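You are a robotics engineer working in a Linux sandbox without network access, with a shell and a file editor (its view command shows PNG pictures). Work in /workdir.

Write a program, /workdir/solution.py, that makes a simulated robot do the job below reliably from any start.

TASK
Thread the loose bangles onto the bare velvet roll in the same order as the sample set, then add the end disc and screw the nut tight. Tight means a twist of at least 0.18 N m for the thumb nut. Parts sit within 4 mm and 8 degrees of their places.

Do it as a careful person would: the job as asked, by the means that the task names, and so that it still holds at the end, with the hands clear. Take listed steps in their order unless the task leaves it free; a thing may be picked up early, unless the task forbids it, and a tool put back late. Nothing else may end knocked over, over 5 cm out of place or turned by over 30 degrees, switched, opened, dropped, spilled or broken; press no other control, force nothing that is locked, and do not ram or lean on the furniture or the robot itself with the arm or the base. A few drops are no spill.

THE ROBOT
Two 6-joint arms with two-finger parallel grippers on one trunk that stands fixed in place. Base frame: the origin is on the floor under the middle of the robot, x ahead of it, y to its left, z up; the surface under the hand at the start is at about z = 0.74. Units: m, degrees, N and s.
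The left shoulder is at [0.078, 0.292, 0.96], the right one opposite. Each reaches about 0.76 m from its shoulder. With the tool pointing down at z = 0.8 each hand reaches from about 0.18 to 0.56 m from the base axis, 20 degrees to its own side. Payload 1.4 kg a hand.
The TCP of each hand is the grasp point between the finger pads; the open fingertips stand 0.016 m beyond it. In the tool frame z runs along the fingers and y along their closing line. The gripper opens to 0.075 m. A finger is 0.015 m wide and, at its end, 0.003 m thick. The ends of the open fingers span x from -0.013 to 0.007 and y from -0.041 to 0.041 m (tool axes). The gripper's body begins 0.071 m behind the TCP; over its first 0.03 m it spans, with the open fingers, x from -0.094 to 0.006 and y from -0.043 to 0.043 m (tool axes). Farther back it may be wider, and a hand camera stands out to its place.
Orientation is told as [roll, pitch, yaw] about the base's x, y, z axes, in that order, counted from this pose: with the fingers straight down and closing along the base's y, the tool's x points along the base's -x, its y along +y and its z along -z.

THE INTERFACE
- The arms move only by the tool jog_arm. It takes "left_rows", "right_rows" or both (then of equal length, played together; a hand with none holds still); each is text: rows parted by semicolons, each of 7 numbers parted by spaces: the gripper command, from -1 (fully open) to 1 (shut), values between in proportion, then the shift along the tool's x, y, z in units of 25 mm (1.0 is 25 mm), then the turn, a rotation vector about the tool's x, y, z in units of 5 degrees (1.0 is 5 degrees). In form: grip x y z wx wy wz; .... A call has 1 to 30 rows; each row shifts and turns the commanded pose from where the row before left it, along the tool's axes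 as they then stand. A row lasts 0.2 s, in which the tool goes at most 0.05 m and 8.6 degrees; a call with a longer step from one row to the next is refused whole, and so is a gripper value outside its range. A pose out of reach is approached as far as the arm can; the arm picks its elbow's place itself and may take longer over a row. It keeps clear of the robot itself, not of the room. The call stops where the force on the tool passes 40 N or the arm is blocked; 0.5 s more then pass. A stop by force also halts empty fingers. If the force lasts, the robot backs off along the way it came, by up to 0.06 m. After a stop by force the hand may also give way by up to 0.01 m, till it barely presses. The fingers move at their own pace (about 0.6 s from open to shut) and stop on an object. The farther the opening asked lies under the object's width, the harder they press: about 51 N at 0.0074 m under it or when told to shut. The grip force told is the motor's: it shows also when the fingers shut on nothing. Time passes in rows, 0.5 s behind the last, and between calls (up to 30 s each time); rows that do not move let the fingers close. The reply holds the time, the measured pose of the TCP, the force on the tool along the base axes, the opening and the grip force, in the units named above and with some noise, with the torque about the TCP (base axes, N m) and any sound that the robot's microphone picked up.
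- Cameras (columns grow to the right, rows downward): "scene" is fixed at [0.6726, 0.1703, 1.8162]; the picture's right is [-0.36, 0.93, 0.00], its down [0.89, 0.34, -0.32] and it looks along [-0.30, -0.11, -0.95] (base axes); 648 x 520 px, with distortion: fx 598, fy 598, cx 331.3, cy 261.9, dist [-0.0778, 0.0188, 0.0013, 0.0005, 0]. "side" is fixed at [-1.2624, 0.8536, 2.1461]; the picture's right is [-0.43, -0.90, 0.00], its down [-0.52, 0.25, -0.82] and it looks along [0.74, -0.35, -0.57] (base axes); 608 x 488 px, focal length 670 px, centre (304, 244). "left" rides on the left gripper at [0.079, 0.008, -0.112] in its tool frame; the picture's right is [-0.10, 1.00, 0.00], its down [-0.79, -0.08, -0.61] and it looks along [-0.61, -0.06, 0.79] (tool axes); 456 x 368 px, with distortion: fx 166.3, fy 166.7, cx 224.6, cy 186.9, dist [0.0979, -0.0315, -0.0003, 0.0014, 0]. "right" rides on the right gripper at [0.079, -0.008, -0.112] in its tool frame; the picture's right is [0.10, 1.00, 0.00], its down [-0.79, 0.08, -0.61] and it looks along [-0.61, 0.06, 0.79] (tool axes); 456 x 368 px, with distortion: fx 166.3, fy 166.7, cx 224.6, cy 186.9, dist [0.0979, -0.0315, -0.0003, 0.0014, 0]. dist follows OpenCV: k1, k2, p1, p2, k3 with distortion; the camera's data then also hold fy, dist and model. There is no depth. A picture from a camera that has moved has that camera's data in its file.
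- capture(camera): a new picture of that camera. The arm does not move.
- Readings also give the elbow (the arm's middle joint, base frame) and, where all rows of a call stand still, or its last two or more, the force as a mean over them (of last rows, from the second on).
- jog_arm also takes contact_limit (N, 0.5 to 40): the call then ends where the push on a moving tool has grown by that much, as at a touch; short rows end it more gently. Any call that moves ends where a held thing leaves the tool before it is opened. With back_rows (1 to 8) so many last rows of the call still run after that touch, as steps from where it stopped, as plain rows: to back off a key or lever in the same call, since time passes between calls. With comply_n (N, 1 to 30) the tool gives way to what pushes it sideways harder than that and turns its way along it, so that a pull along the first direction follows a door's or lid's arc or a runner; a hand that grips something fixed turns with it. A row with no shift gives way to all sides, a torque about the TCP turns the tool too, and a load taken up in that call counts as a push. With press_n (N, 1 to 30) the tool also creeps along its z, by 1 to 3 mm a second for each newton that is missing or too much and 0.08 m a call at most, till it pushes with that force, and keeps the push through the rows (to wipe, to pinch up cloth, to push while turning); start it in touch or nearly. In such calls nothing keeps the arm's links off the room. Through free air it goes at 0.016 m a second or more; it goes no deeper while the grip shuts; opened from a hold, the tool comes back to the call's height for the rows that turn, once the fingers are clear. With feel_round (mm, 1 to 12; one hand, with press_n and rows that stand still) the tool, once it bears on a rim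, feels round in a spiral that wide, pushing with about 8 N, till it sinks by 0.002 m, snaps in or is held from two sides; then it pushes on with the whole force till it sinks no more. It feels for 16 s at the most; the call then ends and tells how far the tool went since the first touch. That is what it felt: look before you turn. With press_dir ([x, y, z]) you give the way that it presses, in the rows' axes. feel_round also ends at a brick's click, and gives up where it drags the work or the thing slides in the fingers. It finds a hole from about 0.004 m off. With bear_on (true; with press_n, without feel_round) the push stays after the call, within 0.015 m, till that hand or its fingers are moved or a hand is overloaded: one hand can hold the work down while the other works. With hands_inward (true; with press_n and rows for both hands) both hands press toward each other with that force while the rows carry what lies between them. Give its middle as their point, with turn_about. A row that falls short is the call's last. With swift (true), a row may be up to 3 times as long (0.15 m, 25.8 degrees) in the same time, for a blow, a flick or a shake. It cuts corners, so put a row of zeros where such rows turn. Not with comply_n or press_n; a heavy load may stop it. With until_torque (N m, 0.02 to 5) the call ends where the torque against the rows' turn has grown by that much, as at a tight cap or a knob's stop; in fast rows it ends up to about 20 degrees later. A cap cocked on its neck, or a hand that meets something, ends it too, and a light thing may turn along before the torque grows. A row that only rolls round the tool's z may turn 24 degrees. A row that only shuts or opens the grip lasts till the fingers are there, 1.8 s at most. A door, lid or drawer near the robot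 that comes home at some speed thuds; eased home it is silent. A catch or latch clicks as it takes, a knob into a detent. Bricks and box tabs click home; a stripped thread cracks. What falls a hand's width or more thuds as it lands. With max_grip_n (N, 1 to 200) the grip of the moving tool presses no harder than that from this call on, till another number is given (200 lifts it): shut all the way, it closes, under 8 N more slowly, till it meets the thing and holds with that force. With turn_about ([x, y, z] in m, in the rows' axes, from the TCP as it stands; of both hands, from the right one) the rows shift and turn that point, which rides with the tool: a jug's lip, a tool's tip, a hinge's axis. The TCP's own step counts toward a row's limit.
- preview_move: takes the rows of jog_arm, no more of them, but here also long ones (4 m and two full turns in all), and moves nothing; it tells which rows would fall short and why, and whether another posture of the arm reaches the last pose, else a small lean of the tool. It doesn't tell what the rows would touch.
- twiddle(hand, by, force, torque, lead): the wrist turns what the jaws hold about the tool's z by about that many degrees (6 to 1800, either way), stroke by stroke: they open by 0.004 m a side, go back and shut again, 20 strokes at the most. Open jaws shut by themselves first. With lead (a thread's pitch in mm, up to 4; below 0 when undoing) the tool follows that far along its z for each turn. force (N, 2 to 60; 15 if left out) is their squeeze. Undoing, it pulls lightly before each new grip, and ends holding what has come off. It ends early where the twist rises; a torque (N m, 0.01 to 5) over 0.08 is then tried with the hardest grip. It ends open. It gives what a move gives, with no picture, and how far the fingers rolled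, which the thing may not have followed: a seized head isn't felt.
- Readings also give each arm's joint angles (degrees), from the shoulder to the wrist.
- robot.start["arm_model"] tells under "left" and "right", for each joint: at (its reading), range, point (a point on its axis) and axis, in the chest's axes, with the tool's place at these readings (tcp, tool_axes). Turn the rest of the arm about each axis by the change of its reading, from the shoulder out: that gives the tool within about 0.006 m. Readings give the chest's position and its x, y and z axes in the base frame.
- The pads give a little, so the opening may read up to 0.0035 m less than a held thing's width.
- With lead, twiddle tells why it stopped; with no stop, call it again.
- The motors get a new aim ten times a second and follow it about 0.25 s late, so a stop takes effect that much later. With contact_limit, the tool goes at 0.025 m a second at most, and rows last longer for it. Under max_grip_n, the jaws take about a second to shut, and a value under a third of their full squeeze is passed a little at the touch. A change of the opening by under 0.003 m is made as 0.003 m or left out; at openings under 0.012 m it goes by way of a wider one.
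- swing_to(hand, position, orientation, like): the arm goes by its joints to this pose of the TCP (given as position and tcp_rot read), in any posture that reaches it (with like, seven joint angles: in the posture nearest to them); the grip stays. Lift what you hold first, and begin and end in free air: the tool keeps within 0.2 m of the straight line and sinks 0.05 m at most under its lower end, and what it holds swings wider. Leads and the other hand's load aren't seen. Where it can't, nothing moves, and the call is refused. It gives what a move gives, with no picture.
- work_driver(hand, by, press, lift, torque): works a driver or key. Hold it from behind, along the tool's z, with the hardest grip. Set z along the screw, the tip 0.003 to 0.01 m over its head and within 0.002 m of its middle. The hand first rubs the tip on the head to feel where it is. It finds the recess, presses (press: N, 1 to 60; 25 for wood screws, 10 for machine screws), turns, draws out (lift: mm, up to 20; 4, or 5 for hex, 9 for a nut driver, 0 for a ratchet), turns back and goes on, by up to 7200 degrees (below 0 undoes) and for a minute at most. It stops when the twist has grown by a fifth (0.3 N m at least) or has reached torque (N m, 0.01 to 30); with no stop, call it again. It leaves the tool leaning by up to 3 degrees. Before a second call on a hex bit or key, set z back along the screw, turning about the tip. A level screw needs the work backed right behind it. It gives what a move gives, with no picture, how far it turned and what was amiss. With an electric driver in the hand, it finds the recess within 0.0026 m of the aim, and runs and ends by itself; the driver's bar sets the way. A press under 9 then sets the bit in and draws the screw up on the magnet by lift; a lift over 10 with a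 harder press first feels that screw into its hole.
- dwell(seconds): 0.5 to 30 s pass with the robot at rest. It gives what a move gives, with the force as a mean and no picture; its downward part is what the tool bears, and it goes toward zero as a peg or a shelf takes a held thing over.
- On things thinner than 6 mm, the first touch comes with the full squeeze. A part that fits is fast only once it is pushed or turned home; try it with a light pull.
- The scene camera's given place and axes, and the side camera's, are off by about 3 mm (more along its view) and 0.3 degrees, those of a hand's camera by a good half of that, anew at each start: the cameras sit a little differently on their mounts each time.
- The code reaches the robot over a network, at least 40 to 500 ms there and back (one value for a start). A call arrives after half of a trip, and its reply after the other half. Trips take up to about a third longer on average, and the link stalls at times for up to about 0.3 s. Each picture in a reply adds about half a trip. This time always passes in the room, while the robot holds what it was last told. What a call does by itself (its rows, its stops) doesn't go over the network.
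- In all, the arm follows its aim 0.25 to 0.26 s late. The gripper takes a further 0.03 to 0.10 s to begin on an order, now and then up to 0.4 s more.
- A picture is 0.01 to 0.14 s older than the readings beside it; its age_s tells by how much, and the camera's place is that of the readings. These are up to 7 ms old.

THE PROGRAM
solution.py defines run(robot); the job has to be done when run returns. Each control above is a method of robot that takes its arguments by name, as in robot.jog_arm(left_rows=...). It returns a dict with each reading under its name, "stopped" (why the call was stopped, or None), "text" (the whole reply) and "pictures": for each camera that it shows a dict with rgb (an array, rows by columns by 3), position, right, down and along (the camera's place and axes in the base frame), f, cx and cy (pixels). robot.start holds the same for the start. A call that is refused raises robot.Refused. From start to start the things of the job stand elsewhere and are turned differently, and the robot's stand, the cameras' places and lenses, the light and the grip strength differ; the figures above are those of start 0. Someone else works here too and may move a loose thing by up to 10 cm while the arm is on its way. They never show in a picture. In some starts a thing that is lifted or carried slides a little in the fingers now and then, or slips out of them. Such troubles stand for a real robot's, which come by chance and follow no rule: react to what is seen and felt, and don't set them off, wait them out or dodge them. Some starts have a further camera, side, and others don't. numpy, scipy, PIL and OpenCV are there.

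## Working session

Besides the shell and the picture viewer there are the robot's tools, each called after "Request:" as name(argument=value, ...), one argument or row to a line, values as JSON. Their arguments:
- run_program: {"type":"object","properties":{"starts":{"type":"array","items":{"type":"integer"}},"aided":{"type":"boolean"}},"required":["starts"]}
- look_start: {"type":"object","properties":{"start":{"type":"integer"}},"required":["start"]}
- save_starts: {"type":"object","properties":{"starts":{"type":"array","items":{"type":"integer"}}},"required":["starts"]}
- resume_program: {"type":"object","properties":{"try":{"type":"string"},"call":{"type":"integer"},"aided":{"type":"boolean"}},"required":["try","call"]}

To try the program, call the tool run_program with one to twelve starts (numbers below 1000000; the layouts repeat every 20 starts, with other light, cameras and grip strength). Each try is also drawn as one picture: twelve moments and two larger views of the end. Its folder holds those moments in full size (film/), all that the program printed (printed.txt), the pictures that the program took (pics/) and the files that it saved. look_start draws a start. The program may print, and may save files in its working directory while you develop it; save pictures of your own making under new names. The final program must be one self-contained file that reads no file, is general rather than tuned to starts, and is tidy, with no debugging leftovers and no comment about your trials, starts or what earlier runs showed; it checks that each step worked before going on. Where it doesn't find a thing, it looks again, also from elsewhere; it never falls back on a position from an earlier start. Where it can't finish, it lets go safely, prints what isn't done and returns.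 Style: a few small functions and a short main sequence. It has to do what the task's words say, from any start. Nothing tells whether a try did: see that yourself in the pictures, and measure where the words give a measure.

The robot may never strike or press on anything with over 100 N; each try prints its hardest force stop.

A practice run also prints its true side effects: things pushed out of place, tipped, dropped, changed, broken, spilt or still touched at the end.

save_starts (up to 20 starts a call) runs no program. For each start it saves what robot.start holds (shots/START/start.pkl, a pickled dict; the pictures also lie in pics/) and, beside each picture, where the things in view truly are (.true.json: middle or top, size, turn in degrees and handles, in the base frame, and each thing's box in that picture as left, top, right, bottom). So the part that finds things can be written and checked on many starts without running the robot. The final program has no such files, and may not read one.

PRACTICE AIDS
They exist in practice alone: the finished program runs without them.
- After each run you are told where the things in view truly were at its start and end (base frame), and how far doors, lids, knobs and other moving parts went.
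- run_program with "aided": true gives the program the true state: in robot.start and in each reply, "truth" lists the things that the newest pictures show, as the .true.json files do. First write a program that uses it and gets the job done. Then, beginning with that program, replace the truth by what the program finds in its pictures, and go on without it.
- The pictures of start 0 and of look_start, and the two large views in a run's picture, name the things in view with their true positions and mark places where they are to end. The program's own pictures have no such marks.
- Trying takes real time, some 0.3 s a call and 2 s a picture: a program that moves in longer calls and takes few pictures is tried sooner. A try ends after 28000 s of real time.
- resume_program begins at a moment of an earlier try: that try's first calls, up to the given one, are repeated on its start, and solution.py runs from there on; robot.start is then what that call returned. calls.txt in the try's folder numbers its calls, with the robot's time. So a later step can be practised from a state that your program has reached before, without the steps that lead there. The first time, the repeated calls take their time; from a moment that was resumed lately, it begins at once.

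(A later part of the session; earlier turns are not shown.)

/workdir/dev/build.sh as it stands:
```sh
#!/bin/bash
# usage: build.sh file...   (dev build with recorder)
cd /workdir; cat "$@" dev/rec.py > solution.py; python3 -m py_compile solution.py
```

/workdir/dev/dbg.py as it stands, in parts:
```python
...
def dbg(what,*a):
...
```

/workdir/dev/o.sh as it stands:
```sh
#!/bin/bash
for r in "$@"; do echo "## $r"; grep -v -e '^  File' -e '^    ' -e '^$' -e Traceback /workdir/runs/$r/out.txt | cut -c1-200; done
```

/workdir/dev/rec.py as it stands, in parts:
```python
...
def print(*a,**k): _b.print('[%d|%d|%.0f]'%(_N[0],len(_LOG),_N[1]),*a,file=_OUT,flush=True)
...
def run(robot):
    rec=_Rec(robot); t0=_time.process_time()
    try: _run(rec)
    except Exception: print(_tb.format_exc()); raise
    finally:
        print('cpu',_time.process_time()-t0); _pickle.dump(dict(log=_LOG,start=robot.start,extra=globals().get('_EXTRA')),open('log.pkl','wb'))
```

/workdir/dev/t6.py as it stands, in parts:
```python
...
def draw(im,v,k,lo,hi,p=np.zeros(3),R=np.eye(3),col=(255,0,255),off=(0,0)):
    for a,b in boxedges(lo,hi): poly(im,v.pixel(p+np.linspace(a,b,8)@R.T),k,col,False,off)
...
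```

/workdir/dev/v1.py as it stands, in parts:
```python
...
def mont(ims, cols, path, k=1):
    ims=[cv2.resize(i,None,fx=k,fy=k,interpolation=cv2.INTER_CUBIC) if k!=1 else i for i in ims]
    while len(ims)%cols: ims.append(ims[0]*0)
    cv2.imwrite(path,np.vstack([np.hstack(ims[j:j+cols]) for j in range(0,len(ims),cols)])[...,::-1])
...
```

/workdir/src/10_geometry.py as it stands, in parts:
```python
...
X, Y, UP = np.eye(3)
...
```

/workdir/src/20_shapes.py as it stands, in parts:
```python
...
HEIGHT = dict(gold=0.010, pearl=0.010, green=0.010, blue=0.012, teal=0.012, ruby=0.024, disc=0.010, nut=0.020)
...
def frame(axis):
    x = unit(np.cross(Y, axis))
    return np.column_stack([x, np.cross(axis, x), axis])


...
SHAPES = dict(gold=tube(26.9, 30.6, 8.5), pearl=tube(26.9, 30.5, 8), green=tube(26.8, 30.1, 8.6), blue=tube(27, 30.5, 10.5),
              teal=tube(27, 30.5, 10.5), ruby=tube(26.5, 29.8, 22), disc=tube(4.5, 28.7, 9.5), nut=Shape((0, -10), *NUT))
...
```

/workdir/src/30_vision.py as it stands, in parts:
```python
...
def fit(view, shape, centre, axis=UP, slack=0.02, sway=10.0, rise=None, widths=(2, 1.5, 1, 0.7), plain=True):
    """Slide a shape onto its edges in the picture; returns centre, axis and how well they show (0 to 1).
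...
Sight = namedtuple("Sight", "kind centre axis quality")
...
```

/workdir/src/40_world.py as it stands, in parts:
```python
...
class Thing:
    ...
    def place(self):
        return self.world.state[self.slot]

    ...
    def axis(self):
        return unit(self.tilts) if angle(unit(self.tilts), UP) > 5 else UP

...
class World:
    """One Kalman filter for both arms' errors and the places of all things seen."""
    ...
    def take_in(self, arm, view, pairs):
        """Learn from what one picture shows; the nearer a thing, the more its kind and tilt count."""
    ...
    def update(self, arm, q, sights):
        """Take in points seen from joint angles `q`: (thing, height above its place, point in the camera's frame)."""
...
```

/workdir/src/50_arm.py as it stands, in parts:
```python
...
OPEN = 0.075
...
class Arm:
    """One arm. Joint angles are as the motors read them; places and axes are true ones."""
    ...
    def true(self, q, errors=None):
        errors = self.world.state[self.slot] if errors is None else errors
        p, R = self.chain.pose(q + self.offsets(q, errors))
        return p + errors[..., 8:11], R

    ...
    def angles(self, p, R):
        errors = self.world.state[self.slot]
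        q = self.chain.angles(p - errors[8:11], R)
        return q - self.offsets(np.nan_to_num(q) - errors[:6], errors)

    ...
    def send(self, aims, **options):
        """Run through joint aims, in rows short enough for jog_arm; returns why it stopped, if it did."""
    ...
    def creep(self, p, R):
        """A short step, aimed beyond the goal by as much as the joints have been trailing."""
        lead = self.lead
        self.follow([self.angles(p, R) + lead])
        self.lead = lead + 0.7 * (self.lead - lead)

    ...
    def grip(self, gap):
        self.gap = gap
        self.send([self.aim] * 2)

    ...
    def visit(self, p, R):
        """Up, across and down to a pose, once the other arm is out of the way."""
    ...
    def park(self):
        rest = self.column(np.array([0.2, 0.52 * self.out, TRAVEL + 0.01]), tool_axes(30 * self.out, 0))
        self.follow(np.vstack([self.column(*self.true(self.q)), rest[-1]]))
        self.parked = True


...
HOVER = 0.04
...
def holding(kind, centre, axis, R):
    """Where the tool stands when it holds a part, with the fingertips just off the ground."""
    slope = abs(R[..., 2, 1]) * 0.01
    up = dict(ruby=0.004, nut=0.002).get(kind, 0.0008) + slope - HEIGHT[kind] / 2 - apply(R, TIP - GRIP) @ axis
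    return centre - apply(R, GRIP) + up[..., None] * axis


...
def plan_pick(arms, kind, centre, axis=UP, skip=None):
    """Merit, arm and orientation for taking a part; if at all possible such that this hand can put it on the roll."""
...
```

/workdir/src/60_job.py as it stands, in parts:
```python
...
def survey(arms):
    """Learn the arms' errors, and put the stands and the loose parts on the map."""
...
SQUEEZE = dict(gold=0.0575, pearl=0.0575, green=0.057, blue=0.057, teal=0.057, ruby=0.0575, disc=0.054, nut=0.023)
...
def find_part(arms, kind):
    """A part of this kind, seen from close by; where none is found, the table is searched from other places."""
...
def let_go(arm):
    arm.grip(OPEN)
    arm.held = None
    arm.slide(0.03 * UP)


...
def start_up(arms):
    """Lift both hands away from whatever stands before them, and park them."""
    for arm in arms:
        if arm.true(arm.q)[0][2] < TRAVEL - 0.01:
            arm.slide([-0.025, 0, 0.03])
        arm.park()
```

View /workdir/view/a.png

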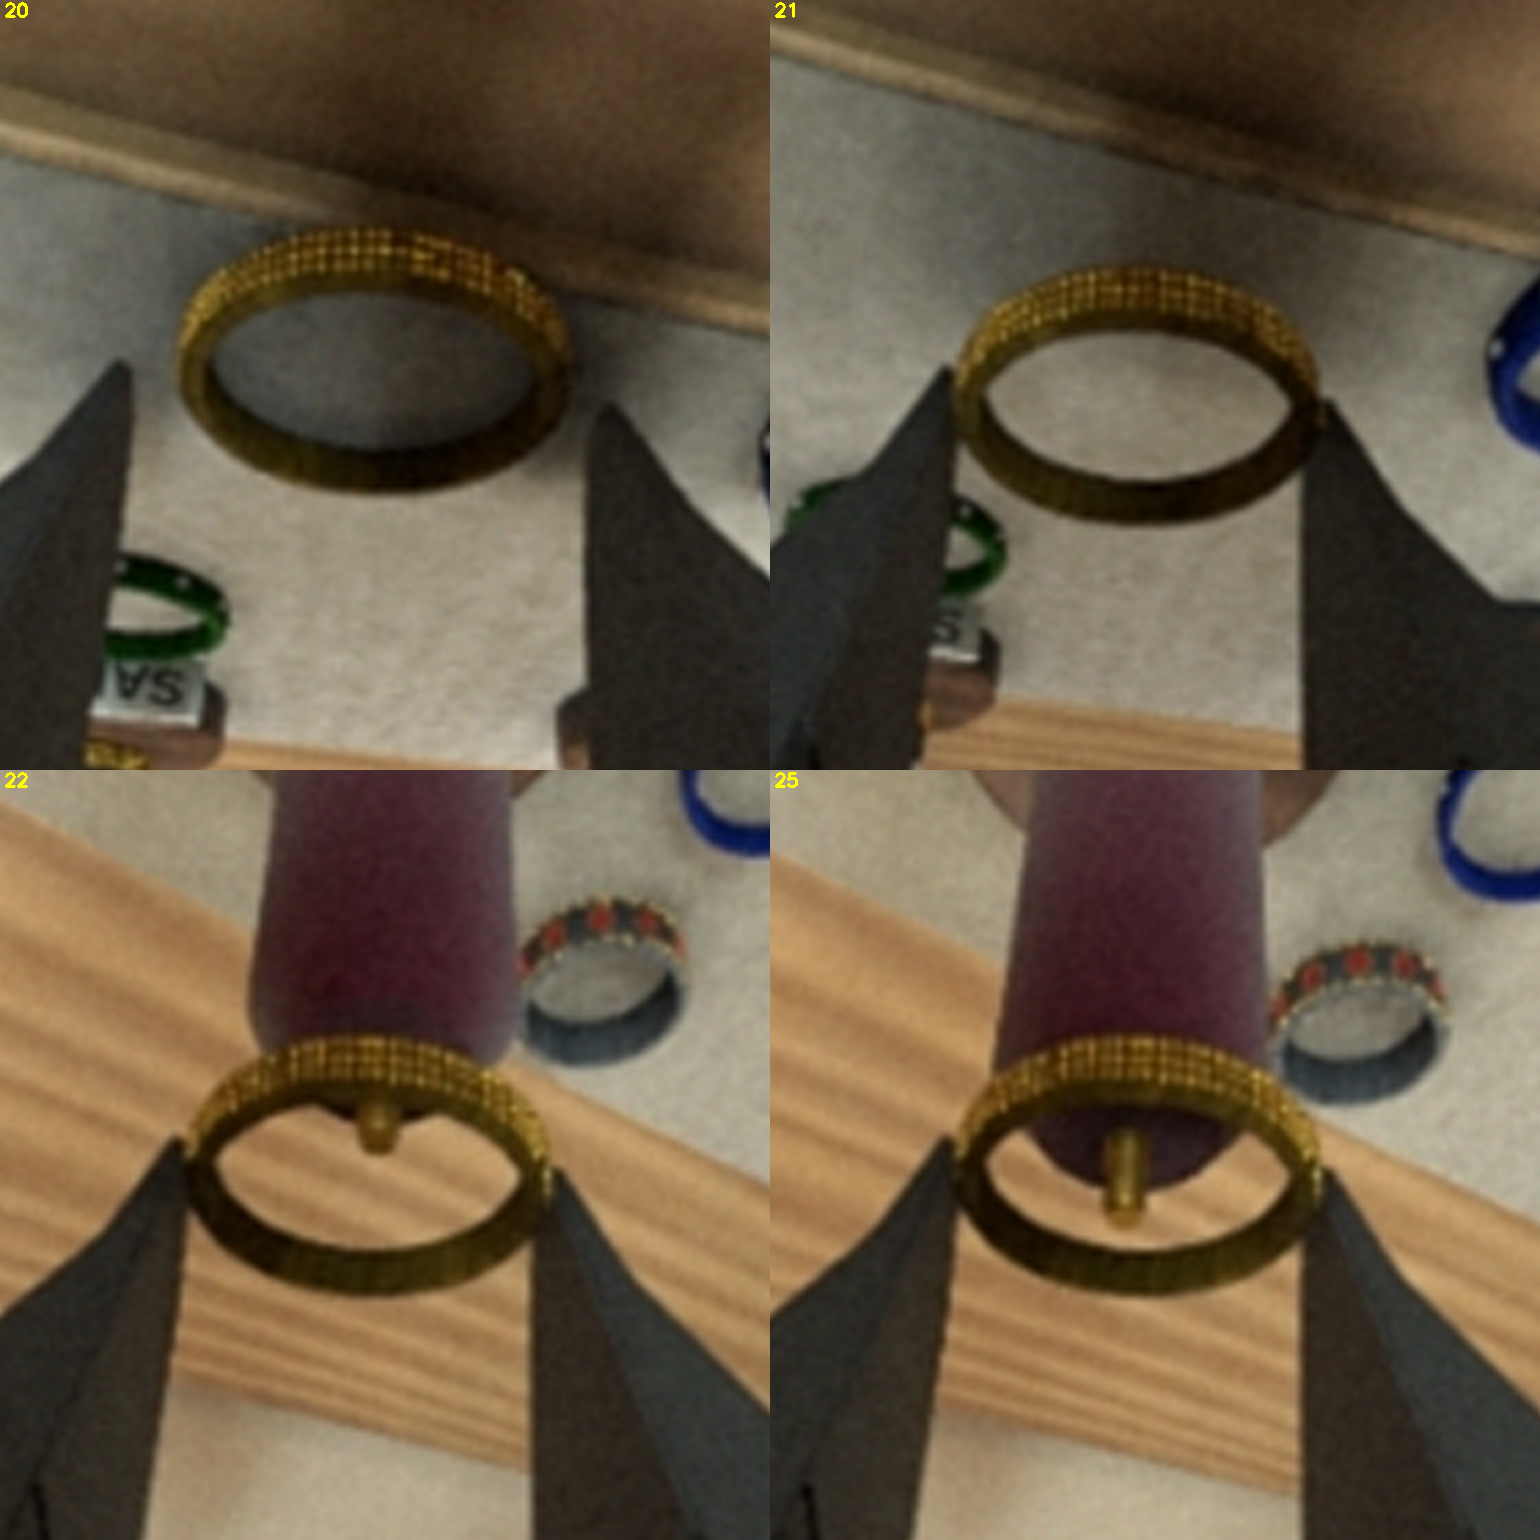

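```bash
cd /workdir && cat > dev/x_squeeze.py <<'EOF'

def run(robot):
    world = World()
    arms = [Arm(robot, side, world) for side in ("left", "right")]
    arms[0].other, arms[1].other = arms[::-1]
    start_up(arms); survey(arms)
    world.parts=('gold','teal','pearl','blue','green')*2+('ruby','disc','nut')
    def snap(arm,thing,tag):
        v=arm.look(); dbg('track',v,None,thing); _LOG[-1]['note'].update(tag=tag,kind=thing.kind,place=thing.place.copy(),axis=thing.axis.copy()); return v
    for kind in HEIGHT:
      try:
        print('=====',kind); thing=find_part(arms,kind)
        value, arm, R = plan_pick(arms, kind, thing.place, thing.axis, thing)
        tilt = frame(thing.axis).T @ R
        arm.visit(holding(kind, thing.place, thing.axis, R) + HOVER * UP, R)
        for rise, look in (0.026, True), (0.015, False), (0.007, True), (0.002, False), (0, True):
            R = frame(thing.axis) @ tilt
            arm.creep(holding(kind, thing.place, thing.axis, R) + rise * thing.axis, R)
            if look:
                view=snap(arm,thing,'open%d'%(rise*1000))
                s=Sight(kind,*fit(view,SHAPES[kind],thing.place,thing.axis,slack=.005,sway=1 if kind=='nut' else 5)); dbg('track',view,s,thing)
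                world.take_in(arm, view, {thing: s})
        for ask in dict(disc=[.054],nut=[.023]).get(kind,[.062,.060,.059,.058,.057,.055]):
            arm.grip(ask); snap(arm,thing,'shut'); print('ask',ask,'gap',arm.reply['finger_gap'],'F',arm.reply['finger_force'])
            arm.grip(OPEN)
        snap(arm,thing,'after')
        arm.grip(SQUEEZE[kind]); arm.gap=SQUEEZE[kind]
        p,R=arm.true(arm.q); arm.send(arm.angles(p+np.linspace(0,1,5)[1:,None]*.03*UP,R)); snap(arm,thing,'lifted')
        for rise in (.02,.008,.002,0): arm.creep(p+rise*UP,R)
        let_go(arm)
      except Setback as e: print('SETBACK',e); arm.grip(OPEN)
    for a in arms: a.park()
EOF
sed -i 's/    except Exception: print(_tb.format_exc()); raise/    except Exception: print(_tb.format_exc())/' dev/rec.py
bash dev/build.sh src/*.py dev/x_squeeze.py dev/dbg.py
```

```text
(no output)
```

Request:
run_program(
  starts=[203,200,209],
  aided=true,
)

```text
start 203: the program ran to its end; ended at 558 s after 351 calls; force stops 0; side effects: none; picture: runs/019_start203/film.png
truly, at the start (base frame, m): bare bangle roll middle [0.528, -0.065, 0.841], turned -89.0 degrees; gold chain bangle middle [0.377, -0.235, 0.756], turned 166.0 degrees; teal silk bangle middle [0.405, 0.323, 0.746], turned -72.0 degrees; pearl bangle middle [0.502, -0.365, 0.756], turned -89.0 degrees; blue silk bangle middle [0.359, -0.138, 0.757], turned -133.0 degrees; green silk bangle middle [0.501, -0.271, 0.756], turned -89.0 degrees; broad ruby bangle middle [0.587, 0.063, 0.763], turned 163.0 degrees; green silk bangle middle [0.393, 0.233, 0.756], turned -89.0 degrees; blue silk bangle middle [0.496, 0.05, 0.757], turned -3.0 degrees; pearl bangle middle [0.523, 0.164, 0.756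], turned -52.0 degrees; teal silk bangle middle [0.349, -0.38, 0.755], turned 88.0 degrees; gold chain bangle middle [0.388, 0.057, 0.756], turned 98.0 degrees; end disc middle [0.576, 0.272, 0.756], turned -22.0 degrees; thumb nut middle [0.411, -0.025, 0.761], turned -116.0 degrees; bangle set board middle [0.498, -0.066, 0.745], turned -89.0 degrees; sample bangle set middle [0.6, -0.279, 0.847], turned -89.0 degrees
truly, at the end (base frame, m): bare bangle roll middle [0.528, -0.065, 0.841], turned -89.0 degrees; gold chain bangle middle [0.377, -0.234, 0.756], turned 168.0 degrees; teal silk bangle middle [0.405, 0.323, 0.746], turned -72.0 degrees; pearl bangle middle [0.502, -0.366, 0.756], turned -89.0 degrees; blue silk bangle middle [0.358, -0.136, 0.757], turned -136.0 degrees; green silk bangle middle [0.501, -0.269, 0.756], turned -87.0 degrees; broad ruby bangle middle [0.589, 0.062, 0.763], turned 165.0 degrees; green silk bangle middle [0.393, 0.233, 0.756], turned -89.0 degrees; blue silk bangle middle [0.496, 0.05, 0.757], turned -3.0 degrees; pearl bangle middle [0.525, 0.165, 0.756], turned -54.0 degrees; teal silk bangle middle [0.347, -0.38, 0.755], turned 88.0 degrees; gold chain bangle middle [0.388, 0.057, 0.756], turned 98.0 degrees; end disc middle [0.577, 0.271, 0.756], turned -22.0 degrees; thumb nut middle [0.411, -0.024, 0.761], turned -116.0 degrees

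start 200: the program ran to its end; ended at 1229 s after 466 calls; force stops 0; side effects: none; picture: runs/019_start200/film.png
truly, at the start (base frame, m): bare bangle roll middle [0.375, 0.025, 0.841], turned -90.0 degrees; gold chain bangle middle [0.238, -0.109, 0.756], turned -123.0 degrees; teal silk bangle middle [0.321, 0.429, 0.746], turned 128.0 degrees; pearl bangle middle [0.352, -0.334, 0.753], turned -178.0 degrees; blue silk bangle middle [0.268, 0.146, 0.757], turned -173.0 degrees; green silk bangle middle [0.345, -0.18, 0.756], turned -90.0 degrees; broad ruby bangle middle [0.498, 0.164, 0.762], turned 31.0 degrees; green silk bangle middle [0.245, 0.325, 0.756], turned -90.0 degrees; blue silk bangle middle [0.395, -0.076, 0.757], turned -2.0 degrees; pearl bangle middle [0.361, 0.165, 0.756], turned 161.0 degrees; teal silk bangle middle [0.245, -0.275, 0.757], turned -90.0 degrees; gold chain bangle middle [0.24, 0.245, 0.756], turned 98.0 degrees; end disc middle [0.424, 0.319, 0.756], turned 116.0 degrees; thumb nut middle [0.245, 0.025, 0.761], turned -90.0 degrees; sample bangle set middle [0.444, -0.19, 0.847], turned -90.0 degrees; bangle set board middle [0.345, 0.025, 0.745], turned -90.0 degrees
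truly, at the end (base frame, m): bare bangle roll middle [0.375, 0.025, 0.841], turned -90.0 degrees; gold chain bangle middle [0.239, -0.109, 0.756], turned -125.0 degrees; teal silk bangle middle [0.321, 0.426, 0.746], turned 131.0 degrees; pearl bangle middle [0.352, -0.334, 0.753], turned -178.0 degrees; blue silk bangle middle [0.268, 0.145, 0.757], turned -174.0 degrees; green silk bangle middle [0.345, -0.18, 0.756], turned -90.0 degrees; broad ruby bangle middle [0.498, 0.164, 0.762], turned 31.0 degrees; green silk bangle middle [0.246, 0.324, 0.756], turned -92.0 degrees; blue silk bangle middle [0.395, -0.076, 0.757], turned -2.0 degrees; pearl bangle middle [0.36, 0.168, 0.756], turned 164.0 degrees; teal silk bangle middle [0.245, -0.275, 0.757], turned -90.0 degrees; gold chain bangle middle [0.24, 0.245, 0.756], turned 98.0 degrees; end disc middle [0.425, 0.319, 0.756], turned 116.0 degrees; thumb nut middle [0.243, 0.025, 0.761], turned -90.0 degrees; sample bangle set middle [0.444, -0.19, 0.847], turned -90.0 degrees

start 209: the program ran to its end; ended at 1122 s after 488 calls; force stops 0; side effects: none; picture: runs/019_start209/film.png
truly, at the start (base frame, m): bare bangle roll middle [0.425, -0.022, 0.841], turned -90.0 degrees; gold chain bangle middle [0.292, -0.154, 0.756], turned -33.0 degrees; teal silk bangle middle [0.406, 0.297, 0.757], turned 92.0 degrees; pearl bangle middle [0.396, -0.398, 0.75], turned 89.0 degrees; blue silk bangle middle [0.274, 0.004, 0.757], turned -105.0 degrees; green silk bangle middle [0.382, -0.199, 0.756], turned -93.0 degrees; broad ruby bangle middle [0.503, 0.138, 0.763], turned -77.0 degrees; green silk bangle middle [0.294, 0.319, 0.756], turned -125.0 degrees; blue silk bangle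 middle [0.31, 0.1, 0.757], turned 5.0 degrees; pearl bangle middle [0.394, 0.183, 0.756], turned -90.0 degrees; teal silk bangle middle [0.295, -0.356, 0.757], turned -55.0 degrees; gold chain bangle middle [0.294, 0.182, 0.756], turned -90.0 degrees; end disc middle [0.493, 0.279, 0.756], turned -90.0 degrees; thumb nut middle [0.329, -0.069, 0.761], turned 43.0 degrees; sample bangle set middle [0.496, -0.236, 0.847], turned -90.0 degrees; bangle set board middle [0.395, -0.022, 0.745], turned -90.0 degrees
truly, at the end (base frame, m): bare bangle roll middle [0.425, -0.022, 0.841], turned -90.0 degrees; gold chain bangle middle [0.292, -0.154, 0.756], turned -33.0 degrees; teal silk bangle middle [0.406, 0.296, 0.757], turned 93.0 degrees; pearl bangle middle [0.396, -0.398, 0.75], turned 89.0 degrees; blue silk bangle middle [0.274, 0.004, 0.757], turned -105.0 degrees; green silk bangle middle [0.379, -0.201, 0.756], turned -90.0 degrees; broad ruby bangle middle [0.505, 0.135, 0.763], turned -77.0 degrees; green silk bangle middle [0.294, 0.319, 0.756], turned -125.0 degrees; blue silk bangle middle [0.309, 0.1, 0.757], turned 7.0 degrees; pearl bangle middle [0.396, 0.183, 0.756], turned -92.0 degrees; teal silk bangle middle [0.295, -0.356, 0.757], turned -55.0 degrees; gold chain bangle middle [0.295, 0.185, 0.756], turned -90.0 degrees; end disc middle [0.493, 0.279, 0.756], turned -90.0 degrees; thumb nut middle [0.329, -0.069, 0.761], turned 44.0 degrees; sample bangle set middle [0.496, -0.236, 0.847], turned -90.0 degrees
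```

```bash
cd /workdir && dev/o.sh 019_start203 | grep -v 'none T' | cut -c1-150; dev/o.sh 019_start200 019_start209 | grep -v -e 'none T' -e 'ask ' | cut -c1-150
```

```text
## 019_start203
[47|16|134] ===== gold
[50|17|175] inspect right gold [ 0.375 -0.234  0.755] tilt 0 gold q0.70 d (-0.1 -0.2 +1.0) tilt 0 T(-2.1 +0.5 -0.5) tilt 0
[53|18|180] track right gold [ 0.375 -0.234  0.755] tilt 0 gold q0.75 d (-0.8 -0.6 +1.2) tilt 0 T(-2.1 +0.5 -0.5) tilt 0
[56|19|181] track right gold [ 0.374 -0.235  0.756] tilt 0 gold q0.71 d (-1.0 -0.2 +0.5) tilt 0 T(-2.5 +0.3 +0.0) tilt 0
[59|20|183] track right gold [ 0.374 -0.235  0.756] tilt 0 gold q0.71 d (-0.6 -0.2 +0.4) tilt 0 T(-2.7 +0.3 +0.2) tilt 0
[61|21|184] ask 0.062 gap 0.0624 F 1.0
[64|22|187] ask 0.06 gap 0.0604 F 1.6
[67|23|190] ask 0.059 gap 0.0592 F 2.3
[70|24|192] ask 0.058 gap 0.0584 F 3.6
[73|25|195] ask 0.057 gap 0.0572 F 4.2
[76|26|197] ask 0.055 gap 0.056 F 6.2
[79|27|200] STOPPED stopped in row 2 (right hand): the held thing left the tool; the commanded pose is now the measured one
[87|28|208] ===== pearl
[95|30|242] inspect left pearl [0.52  0.167 0.755] tilt 0 pearl q0.66 d (-0.1 -0.1 +2.7) tilt 2 T(-3.2 +2.7 -0.6) tilt 0
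[98|31|246] track left pearl [0.52  0.167 0.755] tilt 0 pearl q0.57 d (-1.2 +0.1 +2.2) tilt 2 T(-3.2 +2.7 -0.6) tilt 0
[101|32|248] track left pearl [0.519 0.167 0.756] tilt 0 pearl q0.56 d (+0.1 +0.1 +0.8) tilt 3 T(-3.6 +2.8 +0.0) tilt 0
[104|33|250] track left pearl [0.519 0.167 0.756] tilt 0 pearl q0.53 d (-0.6 -0.0 +1.2) tilt 3 T(-3.7 +2.9 +0.4) tilt 0
[106|34|251] ask 0.062 gap 0.062 F 0.7
[109|35|254] ask 0.06 gap 0.06 F 1.5
[112|36|256] ask 0.059 gap 0.0592 F 1.5
[115|37|259] ask 0.058 gap 0.0584 F 1.7
[118|38|261] ask 0.057 gap 0.0576 F 2.1
[121|39|264] ask 0.055 gap 0.0556 F 4.0
[124|40|267] STOPPED stopped in row 2 (left hand): the held thing left the tool; the commanded pose is now the measured one
[132|41|274] ===== green
[137|42|294] inspect right green [ 0.498 -0.268  0.755] tilt 0 green q0.75 d (-0.2 +0.2 +0.1) tilt 0 T(-3.4 +2.6 -0.9) tilt 0
[140|43|299] track right green [ 0.498 -0.268  0.755] tilt 0 green q0.73 d (-0.8 +0.3 +0.2) tilt 0 T(-3.4 +2.6 -0.9) tilt 0
[143|44|301] track right green [ 0.497 -0.268  0.755] tilt 0 green q0.73 d (-1.0 -0.1 -0.2) tilt 1 T(-3.7 +2.7 -0.8) tilt 0
[146|45|303] track right green [ 0.497 -0.268  0.755] tilt 0 green q0.77 d (-0.7 -0.2 -0.0) tilt 1 T(-4.0 +2.7 -0.9) tilt 0
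[148|46|304] ask 0.062 gap 0.062 F 0.9
[150|46|306] STOPPED stopped in row 2 (right hand): the held thing left the tool; the commanded pose is now the measured one
[151|47|306] ask 0.06 gap 0.06 F 0.8
[153|47|309] STOPPED stopped in row 2 (right hand): the held thing left the tool; the commanded pose is now the measured one
[154|48|309] ask 0.059 gap 0.0592 F 0.5
[157|49|312] ask 0.058 gap 0.0584 F 1.7
[160|50|314] ask 0.057 gap 0.0572 F 1.8
[163|51|317] ask 0.055 gap 0.0552 F 2.4
[174|53|327] ===== blue
[177|54|338] inspect right blue [ 0.355 -0.137  0.758] tilt 0 blue q0.76 d (-0.0 +1.3 +0.6) tilt 1 T(-3.7 +1.1 +1.3) tilt 0
[180|55|342] track right blue [ 0.355 -0.137  0.758] tilt 0 blue q0.77 d (-0.6 +0.5 +0.9) tilt 1 T(-3.7 +1.1 +1.3) tilt 0
[183|56|344] track right blue [ 0.355 -0.137  0.759] tilt 0 blue q0.78 d (+0.0 -0.8 +0.6) tilt 1 T(-4.1 +1.3 +1.7) tilt 0
[186|57|346] track right blue [ 0.355 -0.137  0.759] tilt 0 blue q0.77 d (-0.6 -0.6 +0.1) tilt 1 T(-4.1 +1.0 +1.9) tilt 0
[188|58|348] ask 0.062 gap 0.062 F 0.1
[191|59|350] ask 0.06 gap 0.06 F 0.9
[194|60|353] ask 0.059 gap 0.0592 F 1.0
[197|61|355] ask 0.058 gap 0.0584 F 0.3
[200|62|358] ask 0.057 gap 0.0572 F 1.8
[203|63|360] ask 0.055 gap 0.0552 F 2.0
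[214|65|370] ===== teal
[217|66|384] inspect right teal [ 0.345 -0.379  0.756] tilt 17 teal q0.78 d (-0.4 +0.1 +0.2) tilt 17 T(-4.0 +0.7 +1.4) tilt 18
[220|67|388] track right teal [ 0.345 -0.379  0.756] tilt 17 teal q0.77 d (-0.3 +0.3 +0.1) tilt 17 T(-4.0 +0.7 +1.4) tilt 18
[223|68|390] track right teal [ 0.345 -0.379  0.756] tilt 17 teal q0.77 d (-0.5 +1.3 +0.2) tilt 17 T(-4.1 +0.9 +1.5) tilt 18
[226|69|392] track right teal [ 0.345 -0.379  0.757] tilt 17 teal q0.77 d (+0.4 +1.3 +0.4) tilt 17 T(-4.2 +1.3 +1.6) tilt 18
[228|70|393] ask 0.062 gap 0.062 F 0.5
[230|70|396] STOPPED stopped in row 2 (right hand): the held thing left the tool; the commanded pose is now the measured one
[231|71|396] ask 0.06 gap 0.06 F 0.1
[234|72|399] ask 0.059 gap 0.0592 F 1.2
[237|73|401] ask 0.058 gap 0.0584 F 1.5
[240|74|404] ask 0.057 gap 0.0572 F 1.6
[243|75|406] ask 0.055 gap 0.0556 F 2.6
[254|77|417] ===== ruby
[259|78|441] inspect left ruby [0.585 0.064 0.76 ] tilt 0 ruby q0.60 d (-0.9 +0.4 +1.7) tilt 2 T(-1.9 +1.4 -3.3) tilt 0
[262|79|446] track left ruby [0.585 0.064 0.76 ] tilt 0 ruby q0.59 d (-0.9 +1.0 +1.6) tilt 1 T(-1.9 +1.4 -3.3) tilt 0
[265|80|448] track left ruby [0.585 0.065 0.76 ] tilt 0 ruby q0.53 d (-1.3 +1.6 +0.9) tilt 2 T(-2.2 +1.8 -2.7) tilt 0
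[268|81|450] track left ruby [0.585 0.065 0.76 ] tilt 0 ruby q0.57 d (+0.7 +0.9 +0.2) tilt 1 T(-2.4 +2.2 -2.6) tilt 0
[270|82|451] ask 0.062 gap 0.0616 F 0.6
[273|83|454] ask 0.06 gap 0.06 F 1.6
[276|84|456] ask 0.059 gap 0.0592 F 1.4
[279|85|459] ask 0.058 gap 0.0584 F 1.7
[282|86|462] ask 0.057 gap 0.0576 F 2.0
[285|87|464] ask 0.055 gap 0.0556 F 4.2
[296|89|475] ===== disc
[299|90|483] inspect left disc [0.574 0.276 0.751] tilt 0 disc q0.69 d (+0.5 +0.0 -0.8) tilt 0 T(-2.4 +3.8 -4.7) tilt 0
[302|91|488] track left disc [0.574 0.276 0.751] tilt 0 disc q0.69 d (+0.9 +0.3 -0.8) tilt 1 T(-2.4 +3.8 -4.7) tilt 0
[305|92|490] track left disc [0.574 0.276 0.751] tilt 0 disc q0.65 d (+0.6 +0.4 +0.4) tilt 1 T(-2.1 +3.9 -5.0) tilt 0
[308|93|492] track left disc [0.574 0.276 0.751] tilt 0 disc q0.60 d (+0.7 -0.5 -0.1) tilt 3 T(-1.9 +4.0 -4.9) tilt 0
[310|94|493] ask 0.054 gap 0.0568 F 15.8
[321|96|503] ===== nut
[326|97|524] inspect right nut [ 0.408 -0.023  0.76 ] tilt 0 nut q0.66 d (+1.9 +0.7 -1.6) tilt 0 T(-2.8 +1.7 -0.6) tilt 0
[329|98|530] track right nut [ 0.408 -0.023  0.76 ] tilt 0 nut q0.70 d (+2.0 +1.0 -1.4) tilt 0 T(-2.8 +1.7 -0.6) tilt 0
[332|99|531] track right nut [ 0.408 -0.023  0.76 ] tilt 0 nut q0.70 d (+1.9 +1.0 -1.0) tilt 0 T(-2.6 +1.8 -0.7) tilt 0
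[335|100|533] track right nut [ 0.409 -0.023  0.76 ] tilt 0 nut q0.71 d (+2.0 +1.4 -0.9) tilt 0 T(-2.5 +1.8 -0.8) tilt 0
[337|101|535] ask 0.023 gap 0.0272 F 33.0
[351|103|558] cpu 82.576345602
## 019_start200
[48|16|155] ===== gold
[53|17|208] inspect left gold [ 0.24  -0.114  0.755] tilt 0 gold q0.68 d (+0.7 -0.1 +0.6) tilt 0 T(+1.5 -5.1 -0.9) tilt 0
[56|18|215] track left gold [ 0.24  -0.114  0.755] tilt 0 gold q0.64 d (+0.3 -0.2 +0.1) tilt 1 T(+1.5 -5.1 -0.9) tilt 0
[59|19|218] track left gold [ 0.24  -0.114  0.755] tilt 0 gold q0.58 d (+0.5 -0.3 -0.3) tilt 1 T(+1.6 -5.1 -0.8) tilt 0
[62|20|220] track left gold [ 0.24  -0.114  0.755] tilt 0 gold q0.56 d (-0.2 -0.2 -0.0) tilt 1 T(+1.7 -5.2 -1.0) tilt 0
[66|21|226] STOPPED stopped in row 2 (left hand): the held thing left the tool; the commanded pose is now the measured one
[69|22|229] STOPPED stopped in row 2 (left hand): the held thing left the tool; the commanded pose is now the measured one
[72|23|232] STOPPED stopped in row 2 (left hand): the held thing left the tool; the commanded pose is now the measured one
[75|24|236] STOPPED stopped in row 2 (left hand): the held thing left the tool; the commanded pose is now the measured one
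[78|25|239] STOPPED stopped in row 2 (left hand): the held thing left the tool; the commanded pose is now the measured one
[82|27|243] STOPPED stopped in row 2 (left hand): the held thing left the tool; the commanded pose is now the measured one
[90|28|253] ===== pearl
[93|29|265] inspect left pearl [0.36  0.163 0.754] tilt 0 pearl q0.58 d (+1.0 -0.4 +2.9) tilt 3 T(-1.3 -2.1 -1.6) tilt 0
[96|30|271] track left pearl [0.36  0.163 0.754] tilt 0 pearl q0.55 d (-1.5 +1.0 +3.0) tilt 3 T(-1.3 -2.1 -1.6) tilt 0
[99|31|274] track left pearl [0.359 0.163 0.755] tilt 0 pearl q0.54 d (-0.7 +0.0 +1.2) tilt 2 T(-1.7 -1.8 -0.7) tilt 0
[102|32|277] track left pearl [0.359 0.163 0.756] tilt 0 pearl q0.57 d (-0.7 -0.3 +0.5) tilt 3 T(-1.9 -1.8 -0.3) tilt 0
[109|34|286] STOPPED stopped in row 2 (left hand): the held thing left the tool; the commanded pose is now the measured one
[112|35|289] STOPPED stopped in row 1 (left hand): the held thing left the tool; the commanded pose is now the measured one
[115|36|293] STOPPED stopped in row 1 (left hand): the held thing left the tool; the commanded pose is now the measured one
[118|37|296] STOPPED stopped in row 1 (left hand): the held thing left the tool; the commanded pose is now the measured one
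[122|39|300] STOPPED stopped in row 1 (left hand): the held thing left the tool; the commanded pose is now the measured one
[130|40|310] ===== green
[134|41|326] inspect left green [0.244 0.321 0.758] tilt 0 green q0.75 d (-0.7 -0.2 +0.7) tilt 1 T(-1.5 -3.9 +1.8) tilt 0
[138|42|340] track left green [0.244 0.321 0.758] tilt 0 green q0.74 d (-0.2 -0.5 +0.3) tilt 1 T(-1.5 -3.9 +1.8) tilt 0
[141|43|343] track left green [0.243 0.321 0.758] tilt 0 green q0.71 d (-0.4 -0.4 +0.2) tilt 0 T(-1.6 -4.1 +1.9) tilt 0
[144|44|346] track left green [0.243 0.321 0.758] tilt 0 green q0.72 d (-0.3 -0.3 +0.1) tilt 0 T(-1.7 -4.3 +1.9) tilt 0
[148|45|351] STOPPED stopped in row 1 (left hand): the held thing left the tool; the commanded pose is now the measured one
[154|47|358] STOPPED stopped in row 1 (left hand): the held thing left the tool; the commanded pose is now the measured one
[157|48|362] STOPPED stopped in row 1 (left hand): the held thing left the tool; the commanded pose is now the measured one
[160|49|365] STOPPED stopped in row 1 (left hand): the held thing left the tool; the commanded pose is now the measured one
[164|51|369] STOPPED stopped in row 1 (left hand): the held thing left the tool; the commanded pose is now the measured one
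[172|52|379] ===== blue
[178|53|406] inspect right blue [0.268 0.142 0.758] tilt 0 blue q0.77 d (-0.1 +0.2 +0.6) tilt 1 T(+0.4 -4.0 +0.8) tilt 0
[181|54|413] track right blue [0.268 0.142 0.758] tilt 0 blue q0.80 d (+0.3 -0.5 +0.8) tilt 1 T(+0.4 -4.0 +0.8) tilt 0
[184|55|416] track right blue [0.269 0.142 0.758] tilt 0 blue q0.78 d (+0.1 -0.1 +0.2) tilt 1 T(+0.5 -4.1 +1.1) tilt 0
[187|56|418] track right blue [0.269 0.142 0.758] tilt 0 blue q0.77 d (+0.2 +0.2 +0.1) tilt 1 T(+0.5 -4.1 +1.2) tilt 0
[191|57|424] STOPPED stopped in row 2 (right hand): the held thing left the tool; the commanded pose is now the measured one
[194|58|427] STOPPED stopped in row 2 (right hand): the held thing left the tool; the commanded pose is now the measured one
[197|59|431] STOPPED stopped in row 2 (right hand): the held thing left the tool; the commanded pose is now the measured one
[200|60|434] STOPPED stopped in row 2 (right hand): the held thing left the tool; the commanded pose is now the measured one
[203|61|438] STOPPED stopped in row 2 (right hand): the held thing left the tool; the commanded pose is now the measured one
[207|63|442] STOPPED stopped in row 2 (right hand): the held thing left the tool; the commanded pose is now the measured one
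[215|64|452] ===== teal
[220|65|475] inspect left teal [0.32  0.425 0.745] tilt 0 teal q0.77 d (-0.8 -0.7 +0.5) tilt 0 T(-0.5 -4.0 -0.5) tilt 0
[223|66|481] track left teal [0.32  0.425 0.745] tilt 0 teal q0.75 d (-0.0 -0.5 +0.4) tilt 0 T(-0.5 -4.0 -0.5) tilt 0
[226|67|483] track left teal [0.32  0.425 0.746] tilt 0 teal q0.75 d (-0.3 -0.4 +0.5) tilt 1 T(-0.5 -4.2 -0.4) tilt 0
[229|68|486] track left teal [0.32  0.425 0.746] tilt 0 teal q0.75 d (-0.5 -0.2 +0.4) tilt 1 T(-0.6 -4.3 -0.2) tilt 0
[239|71|499] STOPPED stopped in row 2 (left hand): the held thing left the tool; the commanded pose is now the measured one
[242|72|503] STOPPED stopped in row 2 (left hand): the held thing left the tool; the commanded pose is now the measured one
[245|73|506] STOPPED stopped in row 2 (left hand): the held thing left the tool; the commanded pose is now the measured one
[249|75|510] STOPPED stopped in row 2 (left hand): the held thing left the tool; the commanded pose is now the measured one
[257|76|520] ===== ruby
[410|128|1124] SETBACK no ruby part is found within reach
[411|128|1129] ===== disc
[414|129|1139] inspect left disc [0.422 0.317 0.753] tilt 0 disc q0.73 d (-0.5 +0.2 +0.3) tilt 2 T(-2.1 -2.3 -2.5) tilt 0
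[417|130|1145] track left disc [0.422 0.317 0.753] tilt 0 disc q0.78 d (-0.3 +0.2 +0.3) tilt 1 T(-2.1 -2.3 -2.5) tilt 0
[420|131|1148] track left disc [0.422 0.317 0.754] tilt 0 disc q0.74 d (+0.1 -0.3 -0.0) tilt 1 T(-2.2 -2.2 -2.4) tilt 0
[423|132|1150] track left disc [0.422 0.317 0.754] tilt 0 disc q0.74 d (+0.2 -0.1 -0.2) tilt 1 T(-2.2 -2.3 -2.4) tilt 0
[436|135|1167] ===== nut
[441|136|1187] inspect right nut [0.245 0.021 0.76 ] tilt 0 nut q0.63 d (-0.1 +4.6 -5.7) tilt 0 T(-0.0 -4.3 -0.6) tilt 0
[444|137|1192] track right nut [0.245 0.021 0.76 ] tilt 0 nut q0.64 d (-0.2 +2.3 -1.7) tilt 0 T(-0.0 -4.3 -0.6) tilt 0
[447|138|1195] track right nut [0.245 0.021 0.76 ] tilt 0 nut q0.62 d (+0.2 +2.7 -2.6) tilt 0 T(-0.1 -4.2 -0.6) tilt 0
[450|139|1198] track right nut [0.245 0.021 0.76 ] tilt 0 nut q0.62 d (+0.1 +1.4 -0.9) tilt 0 T(-0.1 -3.9 -1.0) tilt 0
[466|142|1229] cpu 169.224544283
## 019_start209
[48|16|138] ===== gold
[51|17|178] inspect right gold [0.297 0.178 0.754] tilt 0 gold q0.69 d (+0.9 +0.3 +3.1) tilt 0 T(+2.7 -3.7 -1.7) tilt 0
[54|18|183] track right gold [0.297 0.178 0.754] tilt 0 gold q0.68 d (+0.5 +0.4 +0.4) tilt 1 T(+2.7 -3.7 -1.7) tilt 0
[57|19|185] track right gold [0.297 0.178 0.754] tilt 0 gold q0.68 d (-0.3 +0.1 -1.1) tilt 1 T(+2.8 -3.6 -1.6) tilt 0
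[60|20|186] track right gold [0.297 0.179 0.754] tilt 0 gold q0.69 d (-0.6 -0.6 +0.1) tilt 0 T(+2.8 -3.5 -1.8) tilt 0
[88|28|211] ===== pearl
[93|29|235] inspect left pearl [0.397 0.179 0.751] tilt 0 pearl q0.58 d (+4.4 -1.2 -1.1) tilt 2 T(+3.0 -3.6 -4.8) tilt 0
[96|30|240] track left pearl [0.397 0.179 0.751] tilt 0 pearl q0.52 d (+0.2 -0.6 +0.9) tilt 1 T(+3.0 -3.6 -4.8) tilt 0
[99|31|242] track left pearl [0.397 0.179 0.751] tilt 0 pearl q0.57 d (+0.3 -1.0 +0.1) tilt 0 T(+3.1 -3.8 -4.6) tilt 0
[102|32|244] track left pearl [0.397 0.179 0.751] tilt 0 pearl q0.59 d (-1.2 -0.2 +1.5) tilt 1 T(+3.1 -4.0 -4.5) tilt 0
[106|33|248] STOPPED stopped in row 2 (left hand): the held thing left the tool; the commanded pose is now the measured one
[122|39|261] STOPPED stopped in row 2 (left hand): the held thing left the tool; the commanded pose is now the measured one
[130|40|268] ===== green
[135|41|288] inspect right green [ 0.383 -0.204  0.754] tilt 0 green q0.72 d (-0.5 +0.0 +0.6) tilt 0 T(+1.4 -4.7 -1.8) tilt 0
[138|42|293] track right green [ 0.383 -0.204  0.754] tilt 0 green q0.73 d (-0.6 +0.0 +0.4) tilt 0 T(+1.4 -4.7 -1.8) tilt 0
[141|43|294] track right green [ 0.383 -0.204  0.754] tilt 0 green q0.73 d (-0.9 +0.2 +0.1) tilt 0 T(+1.3 -4.7 -1.6) tilt 0
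[144|44|296] track right green [ 0.383 -0.204  0.754] tilt 0 green q0.69 d (-0.4 +0.1 +0.0) tilt 0 T(+1.1 -4.6 -1.6) tilt 0
[148|45|300] STOPPED stopped in row 2 (right hand): the held thing left the tool; the commanded pose is now the measured one
[151|46|302] STOPPED stopped in row 2 (right hand): the held thing left the tool; the commanded pose is now the measured one
[172|52|321] ===== blue
[176|53|336] inspect right blue [0.313 0.097 0.755] tilt 0 blue q0.75 d (+0.1 +0.1 -0.0) tilt 0 T(+2.6 -3.3 -1.7) tilt 0
[179|54|341] track right blue [0.313 0.097 0.755] tilt 0 blue q0.76 d (-0.7 +0.2 +0.2) tilt 0 T(+2.6 -3.3 -1.7) tilt 0
[182|55|342] track right blue [0.312 0.097 0.755] tilt 0 blue q0.76 d (-0.2 -0.1 -0.1) tilt 0 T(+2.3 -3.2 -1.7) tilt 0
[185|56|344] track right blue [0.312 0.097 0.755] tilt 0 blue q0.76 d (-0.1 -0.4 +0.1) tilt 0 T(+2.2 -3.2 -1.7) tilt 0
[213|64|369] ===== teal
[218|65|390] inspect left teal [0.409 0.293 0.754] tilt 0 teal q0.77 d (-0.2 -0.0 +0.2) tilt 1 T(+2.9 -3.8 -3.3) tilt 0
[221|66|395] track left teal [0.409 0.293 0.754] tilt 0 teal q0.77 d (-0.2 -0.3 +0.0) tilt 1 T(+2.9 -3.8 -3.3) tilt 0
[224|67|396] track left teal [0.409 0.293 0.754] tilt 0 teal q0.75 d (-0.4 -0.2 +0.5) tilt 1 T(+2.8 -3.9 -3.3) tilt 0
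[227|68|398] track left teal [0.409 0.293 0.754] tilt 0 teal q0.76 d (-0.2 +0.0 +0.1) tilt 1 T(+2.7 -4.0 -3.1) tilt 0
[255|76|422] ===== ruby
[258|77|434] inspect left ruby [0.506 0.133 0.758] tilt 0 ruby q0.62 d (-1.5 +0.0 +2.0) tilt 0 T(+3.2 -4.9 -4.6) tilt 0
[261|78|439] track left ruby [0.506 0.133 0.758] tilt 0 ruby q0.56 d (-2.5 +0.8 +3.0) tilt 3 T(+3.2 -4.9 -4.6) tilt 0
[264|79|441] track left ruby [0.505 0.133 0.759] tilt 0 ruby q0.58 d (-0.5 -0.2 +0.7) tilt 1 T(+2.5 -4.6 -3.8) tilt 0
[267|80|443] track left ruby [0.505 0.133 0.759] tilt 0 ruby q0.56 d (+0.6 -0.3 -0.0) tilt 1 T(+2.3 -4.7 -3.5) tilt 0
[287|87|460] STOPPED stopped in row 2 (left hand): the held thing left the tool; the commanded pose is now the measured one
[295|88|468] ===== disc
[298|89|478] inspect left disc [0.495 0.276 0.749] tilt 0 ruby q0.84 d (+1.1 +0.4 +0.6) tilt 1 T(+2.2 -3.4 -6.8) tilt 0
[300|90|483] inspect left ruby [0.496 0.276 0.749] tilt 0 ruby q0.84 d (+0.2 +0.0 -0.1) tilt 1 T(-9.3 +141.0 -13.5) tilt 0
[348|107|657] inspect left ruby [0.496 0.274 0.751] tilt 0 ruby q0.84 d (+0.5 +0.2 -0.5) tilt 1 T(-9.4 +138.8 -12.0) tilt 0
[351|108|671] inspect left ruby [0.508 0.13  0.759] tilt 0 ruby q0.60 d (-0.9 +0.4 +1.8) tilt 2 T(+2.7 -4.6 -3.7) tilt 0
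[401|125|853] inspect left ruby [0.496 0.274 0.751] tilt 0 ruby q0.84 d (-0.4 +0.0 -0.5) tilt 1 T(-8.7 +139.3 -12.2) tilt 0
[404|126|868] inspect left ruby [0.508 0.13  0.759] tilt 0 ruby q0.63 d (-1.2 +0.5 +2.0) tilt 2 T(+2.6 -5.0 -4.0) tilt 0
[454|143|1047] inspect left ruby [0.495 0.274 0.751] tilt 0 ruby q0.84 d (+0.3 -0.3 -0.2) tilt 1 T(-9.5 +138.9 -12.2) tilt 0
[457|144|1061] inspect left ruby [0.507 0.131 0.759] tilt 0 ruby q0.62 d (-0.6 +0.3 +1.3) tilt 1 T(+2.3 -3.8 -3.8) tilt 0
[457|144|1061] SETBACK no disc part is found within reach
[458|144|1065] ===== nut
[463|145|1087] inspect right nut [ 0.33  -0.073  0.76 ] tilt 0 nut q0.62 d (+2.7 +2.8 -3.3) tilt 0 T(+1.4 -4.1 -1.1) tilt 0
[466|146|1093] track right nut [ 0.33  -0.073  0.76 ] tilt 0 nut q0.64 d (+2.3 +1.5 -2.6) tilt 0 T(+1.4 -4.1 -1.1) tilt 0
[469|147|1095] track right nut [ 0.331 -0.073  0.76 ] tilt 0 nut q0.64 d (+1.8 +1.5 -1.8) tilt 0 T(+1.6 -4.0 -1.4) tilt 0
[472|148|1097] track right nut [ 0.331 -0.073  0.759] tilt 0 nut q0.64 d (+2.2 +1.3 -1.5) tilt 0 T(+1.8 -3.7 -1.8) tilt 0
[488|151|1122] cpu 188.65845054899998
```

```bash
cd /workdir && cat > dev/c1.py <<'EOF'
from off import *
ims=[]
for run in ('019_start203','019_start200','019_start209'):
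    D,W,A=setup(run)
    for i,e in enumerate(D['log']):
        N=e['note']
        if N.get('tag')=='open0' and N['kind'] in eval(sys.argv[1]):
            v=vw(D,W,A,i); k,c,ax,q=N['track']
            for items in ([],[(SHAPES[k],c,ax,'')]):
                im=draw(v,items,5,(178,278,122,202)).copy(); cv2.putText(im,'%s %d'%(run[-3:],i),(4,16),0,.6,(255,255,0),2); ims.append(im)
mont(ims,4,'view/a.png')
EOF
rm -f view/*.png; python3 dev/c1.py "('pearl','ruby','disc')"
```

```text
(no output)
```

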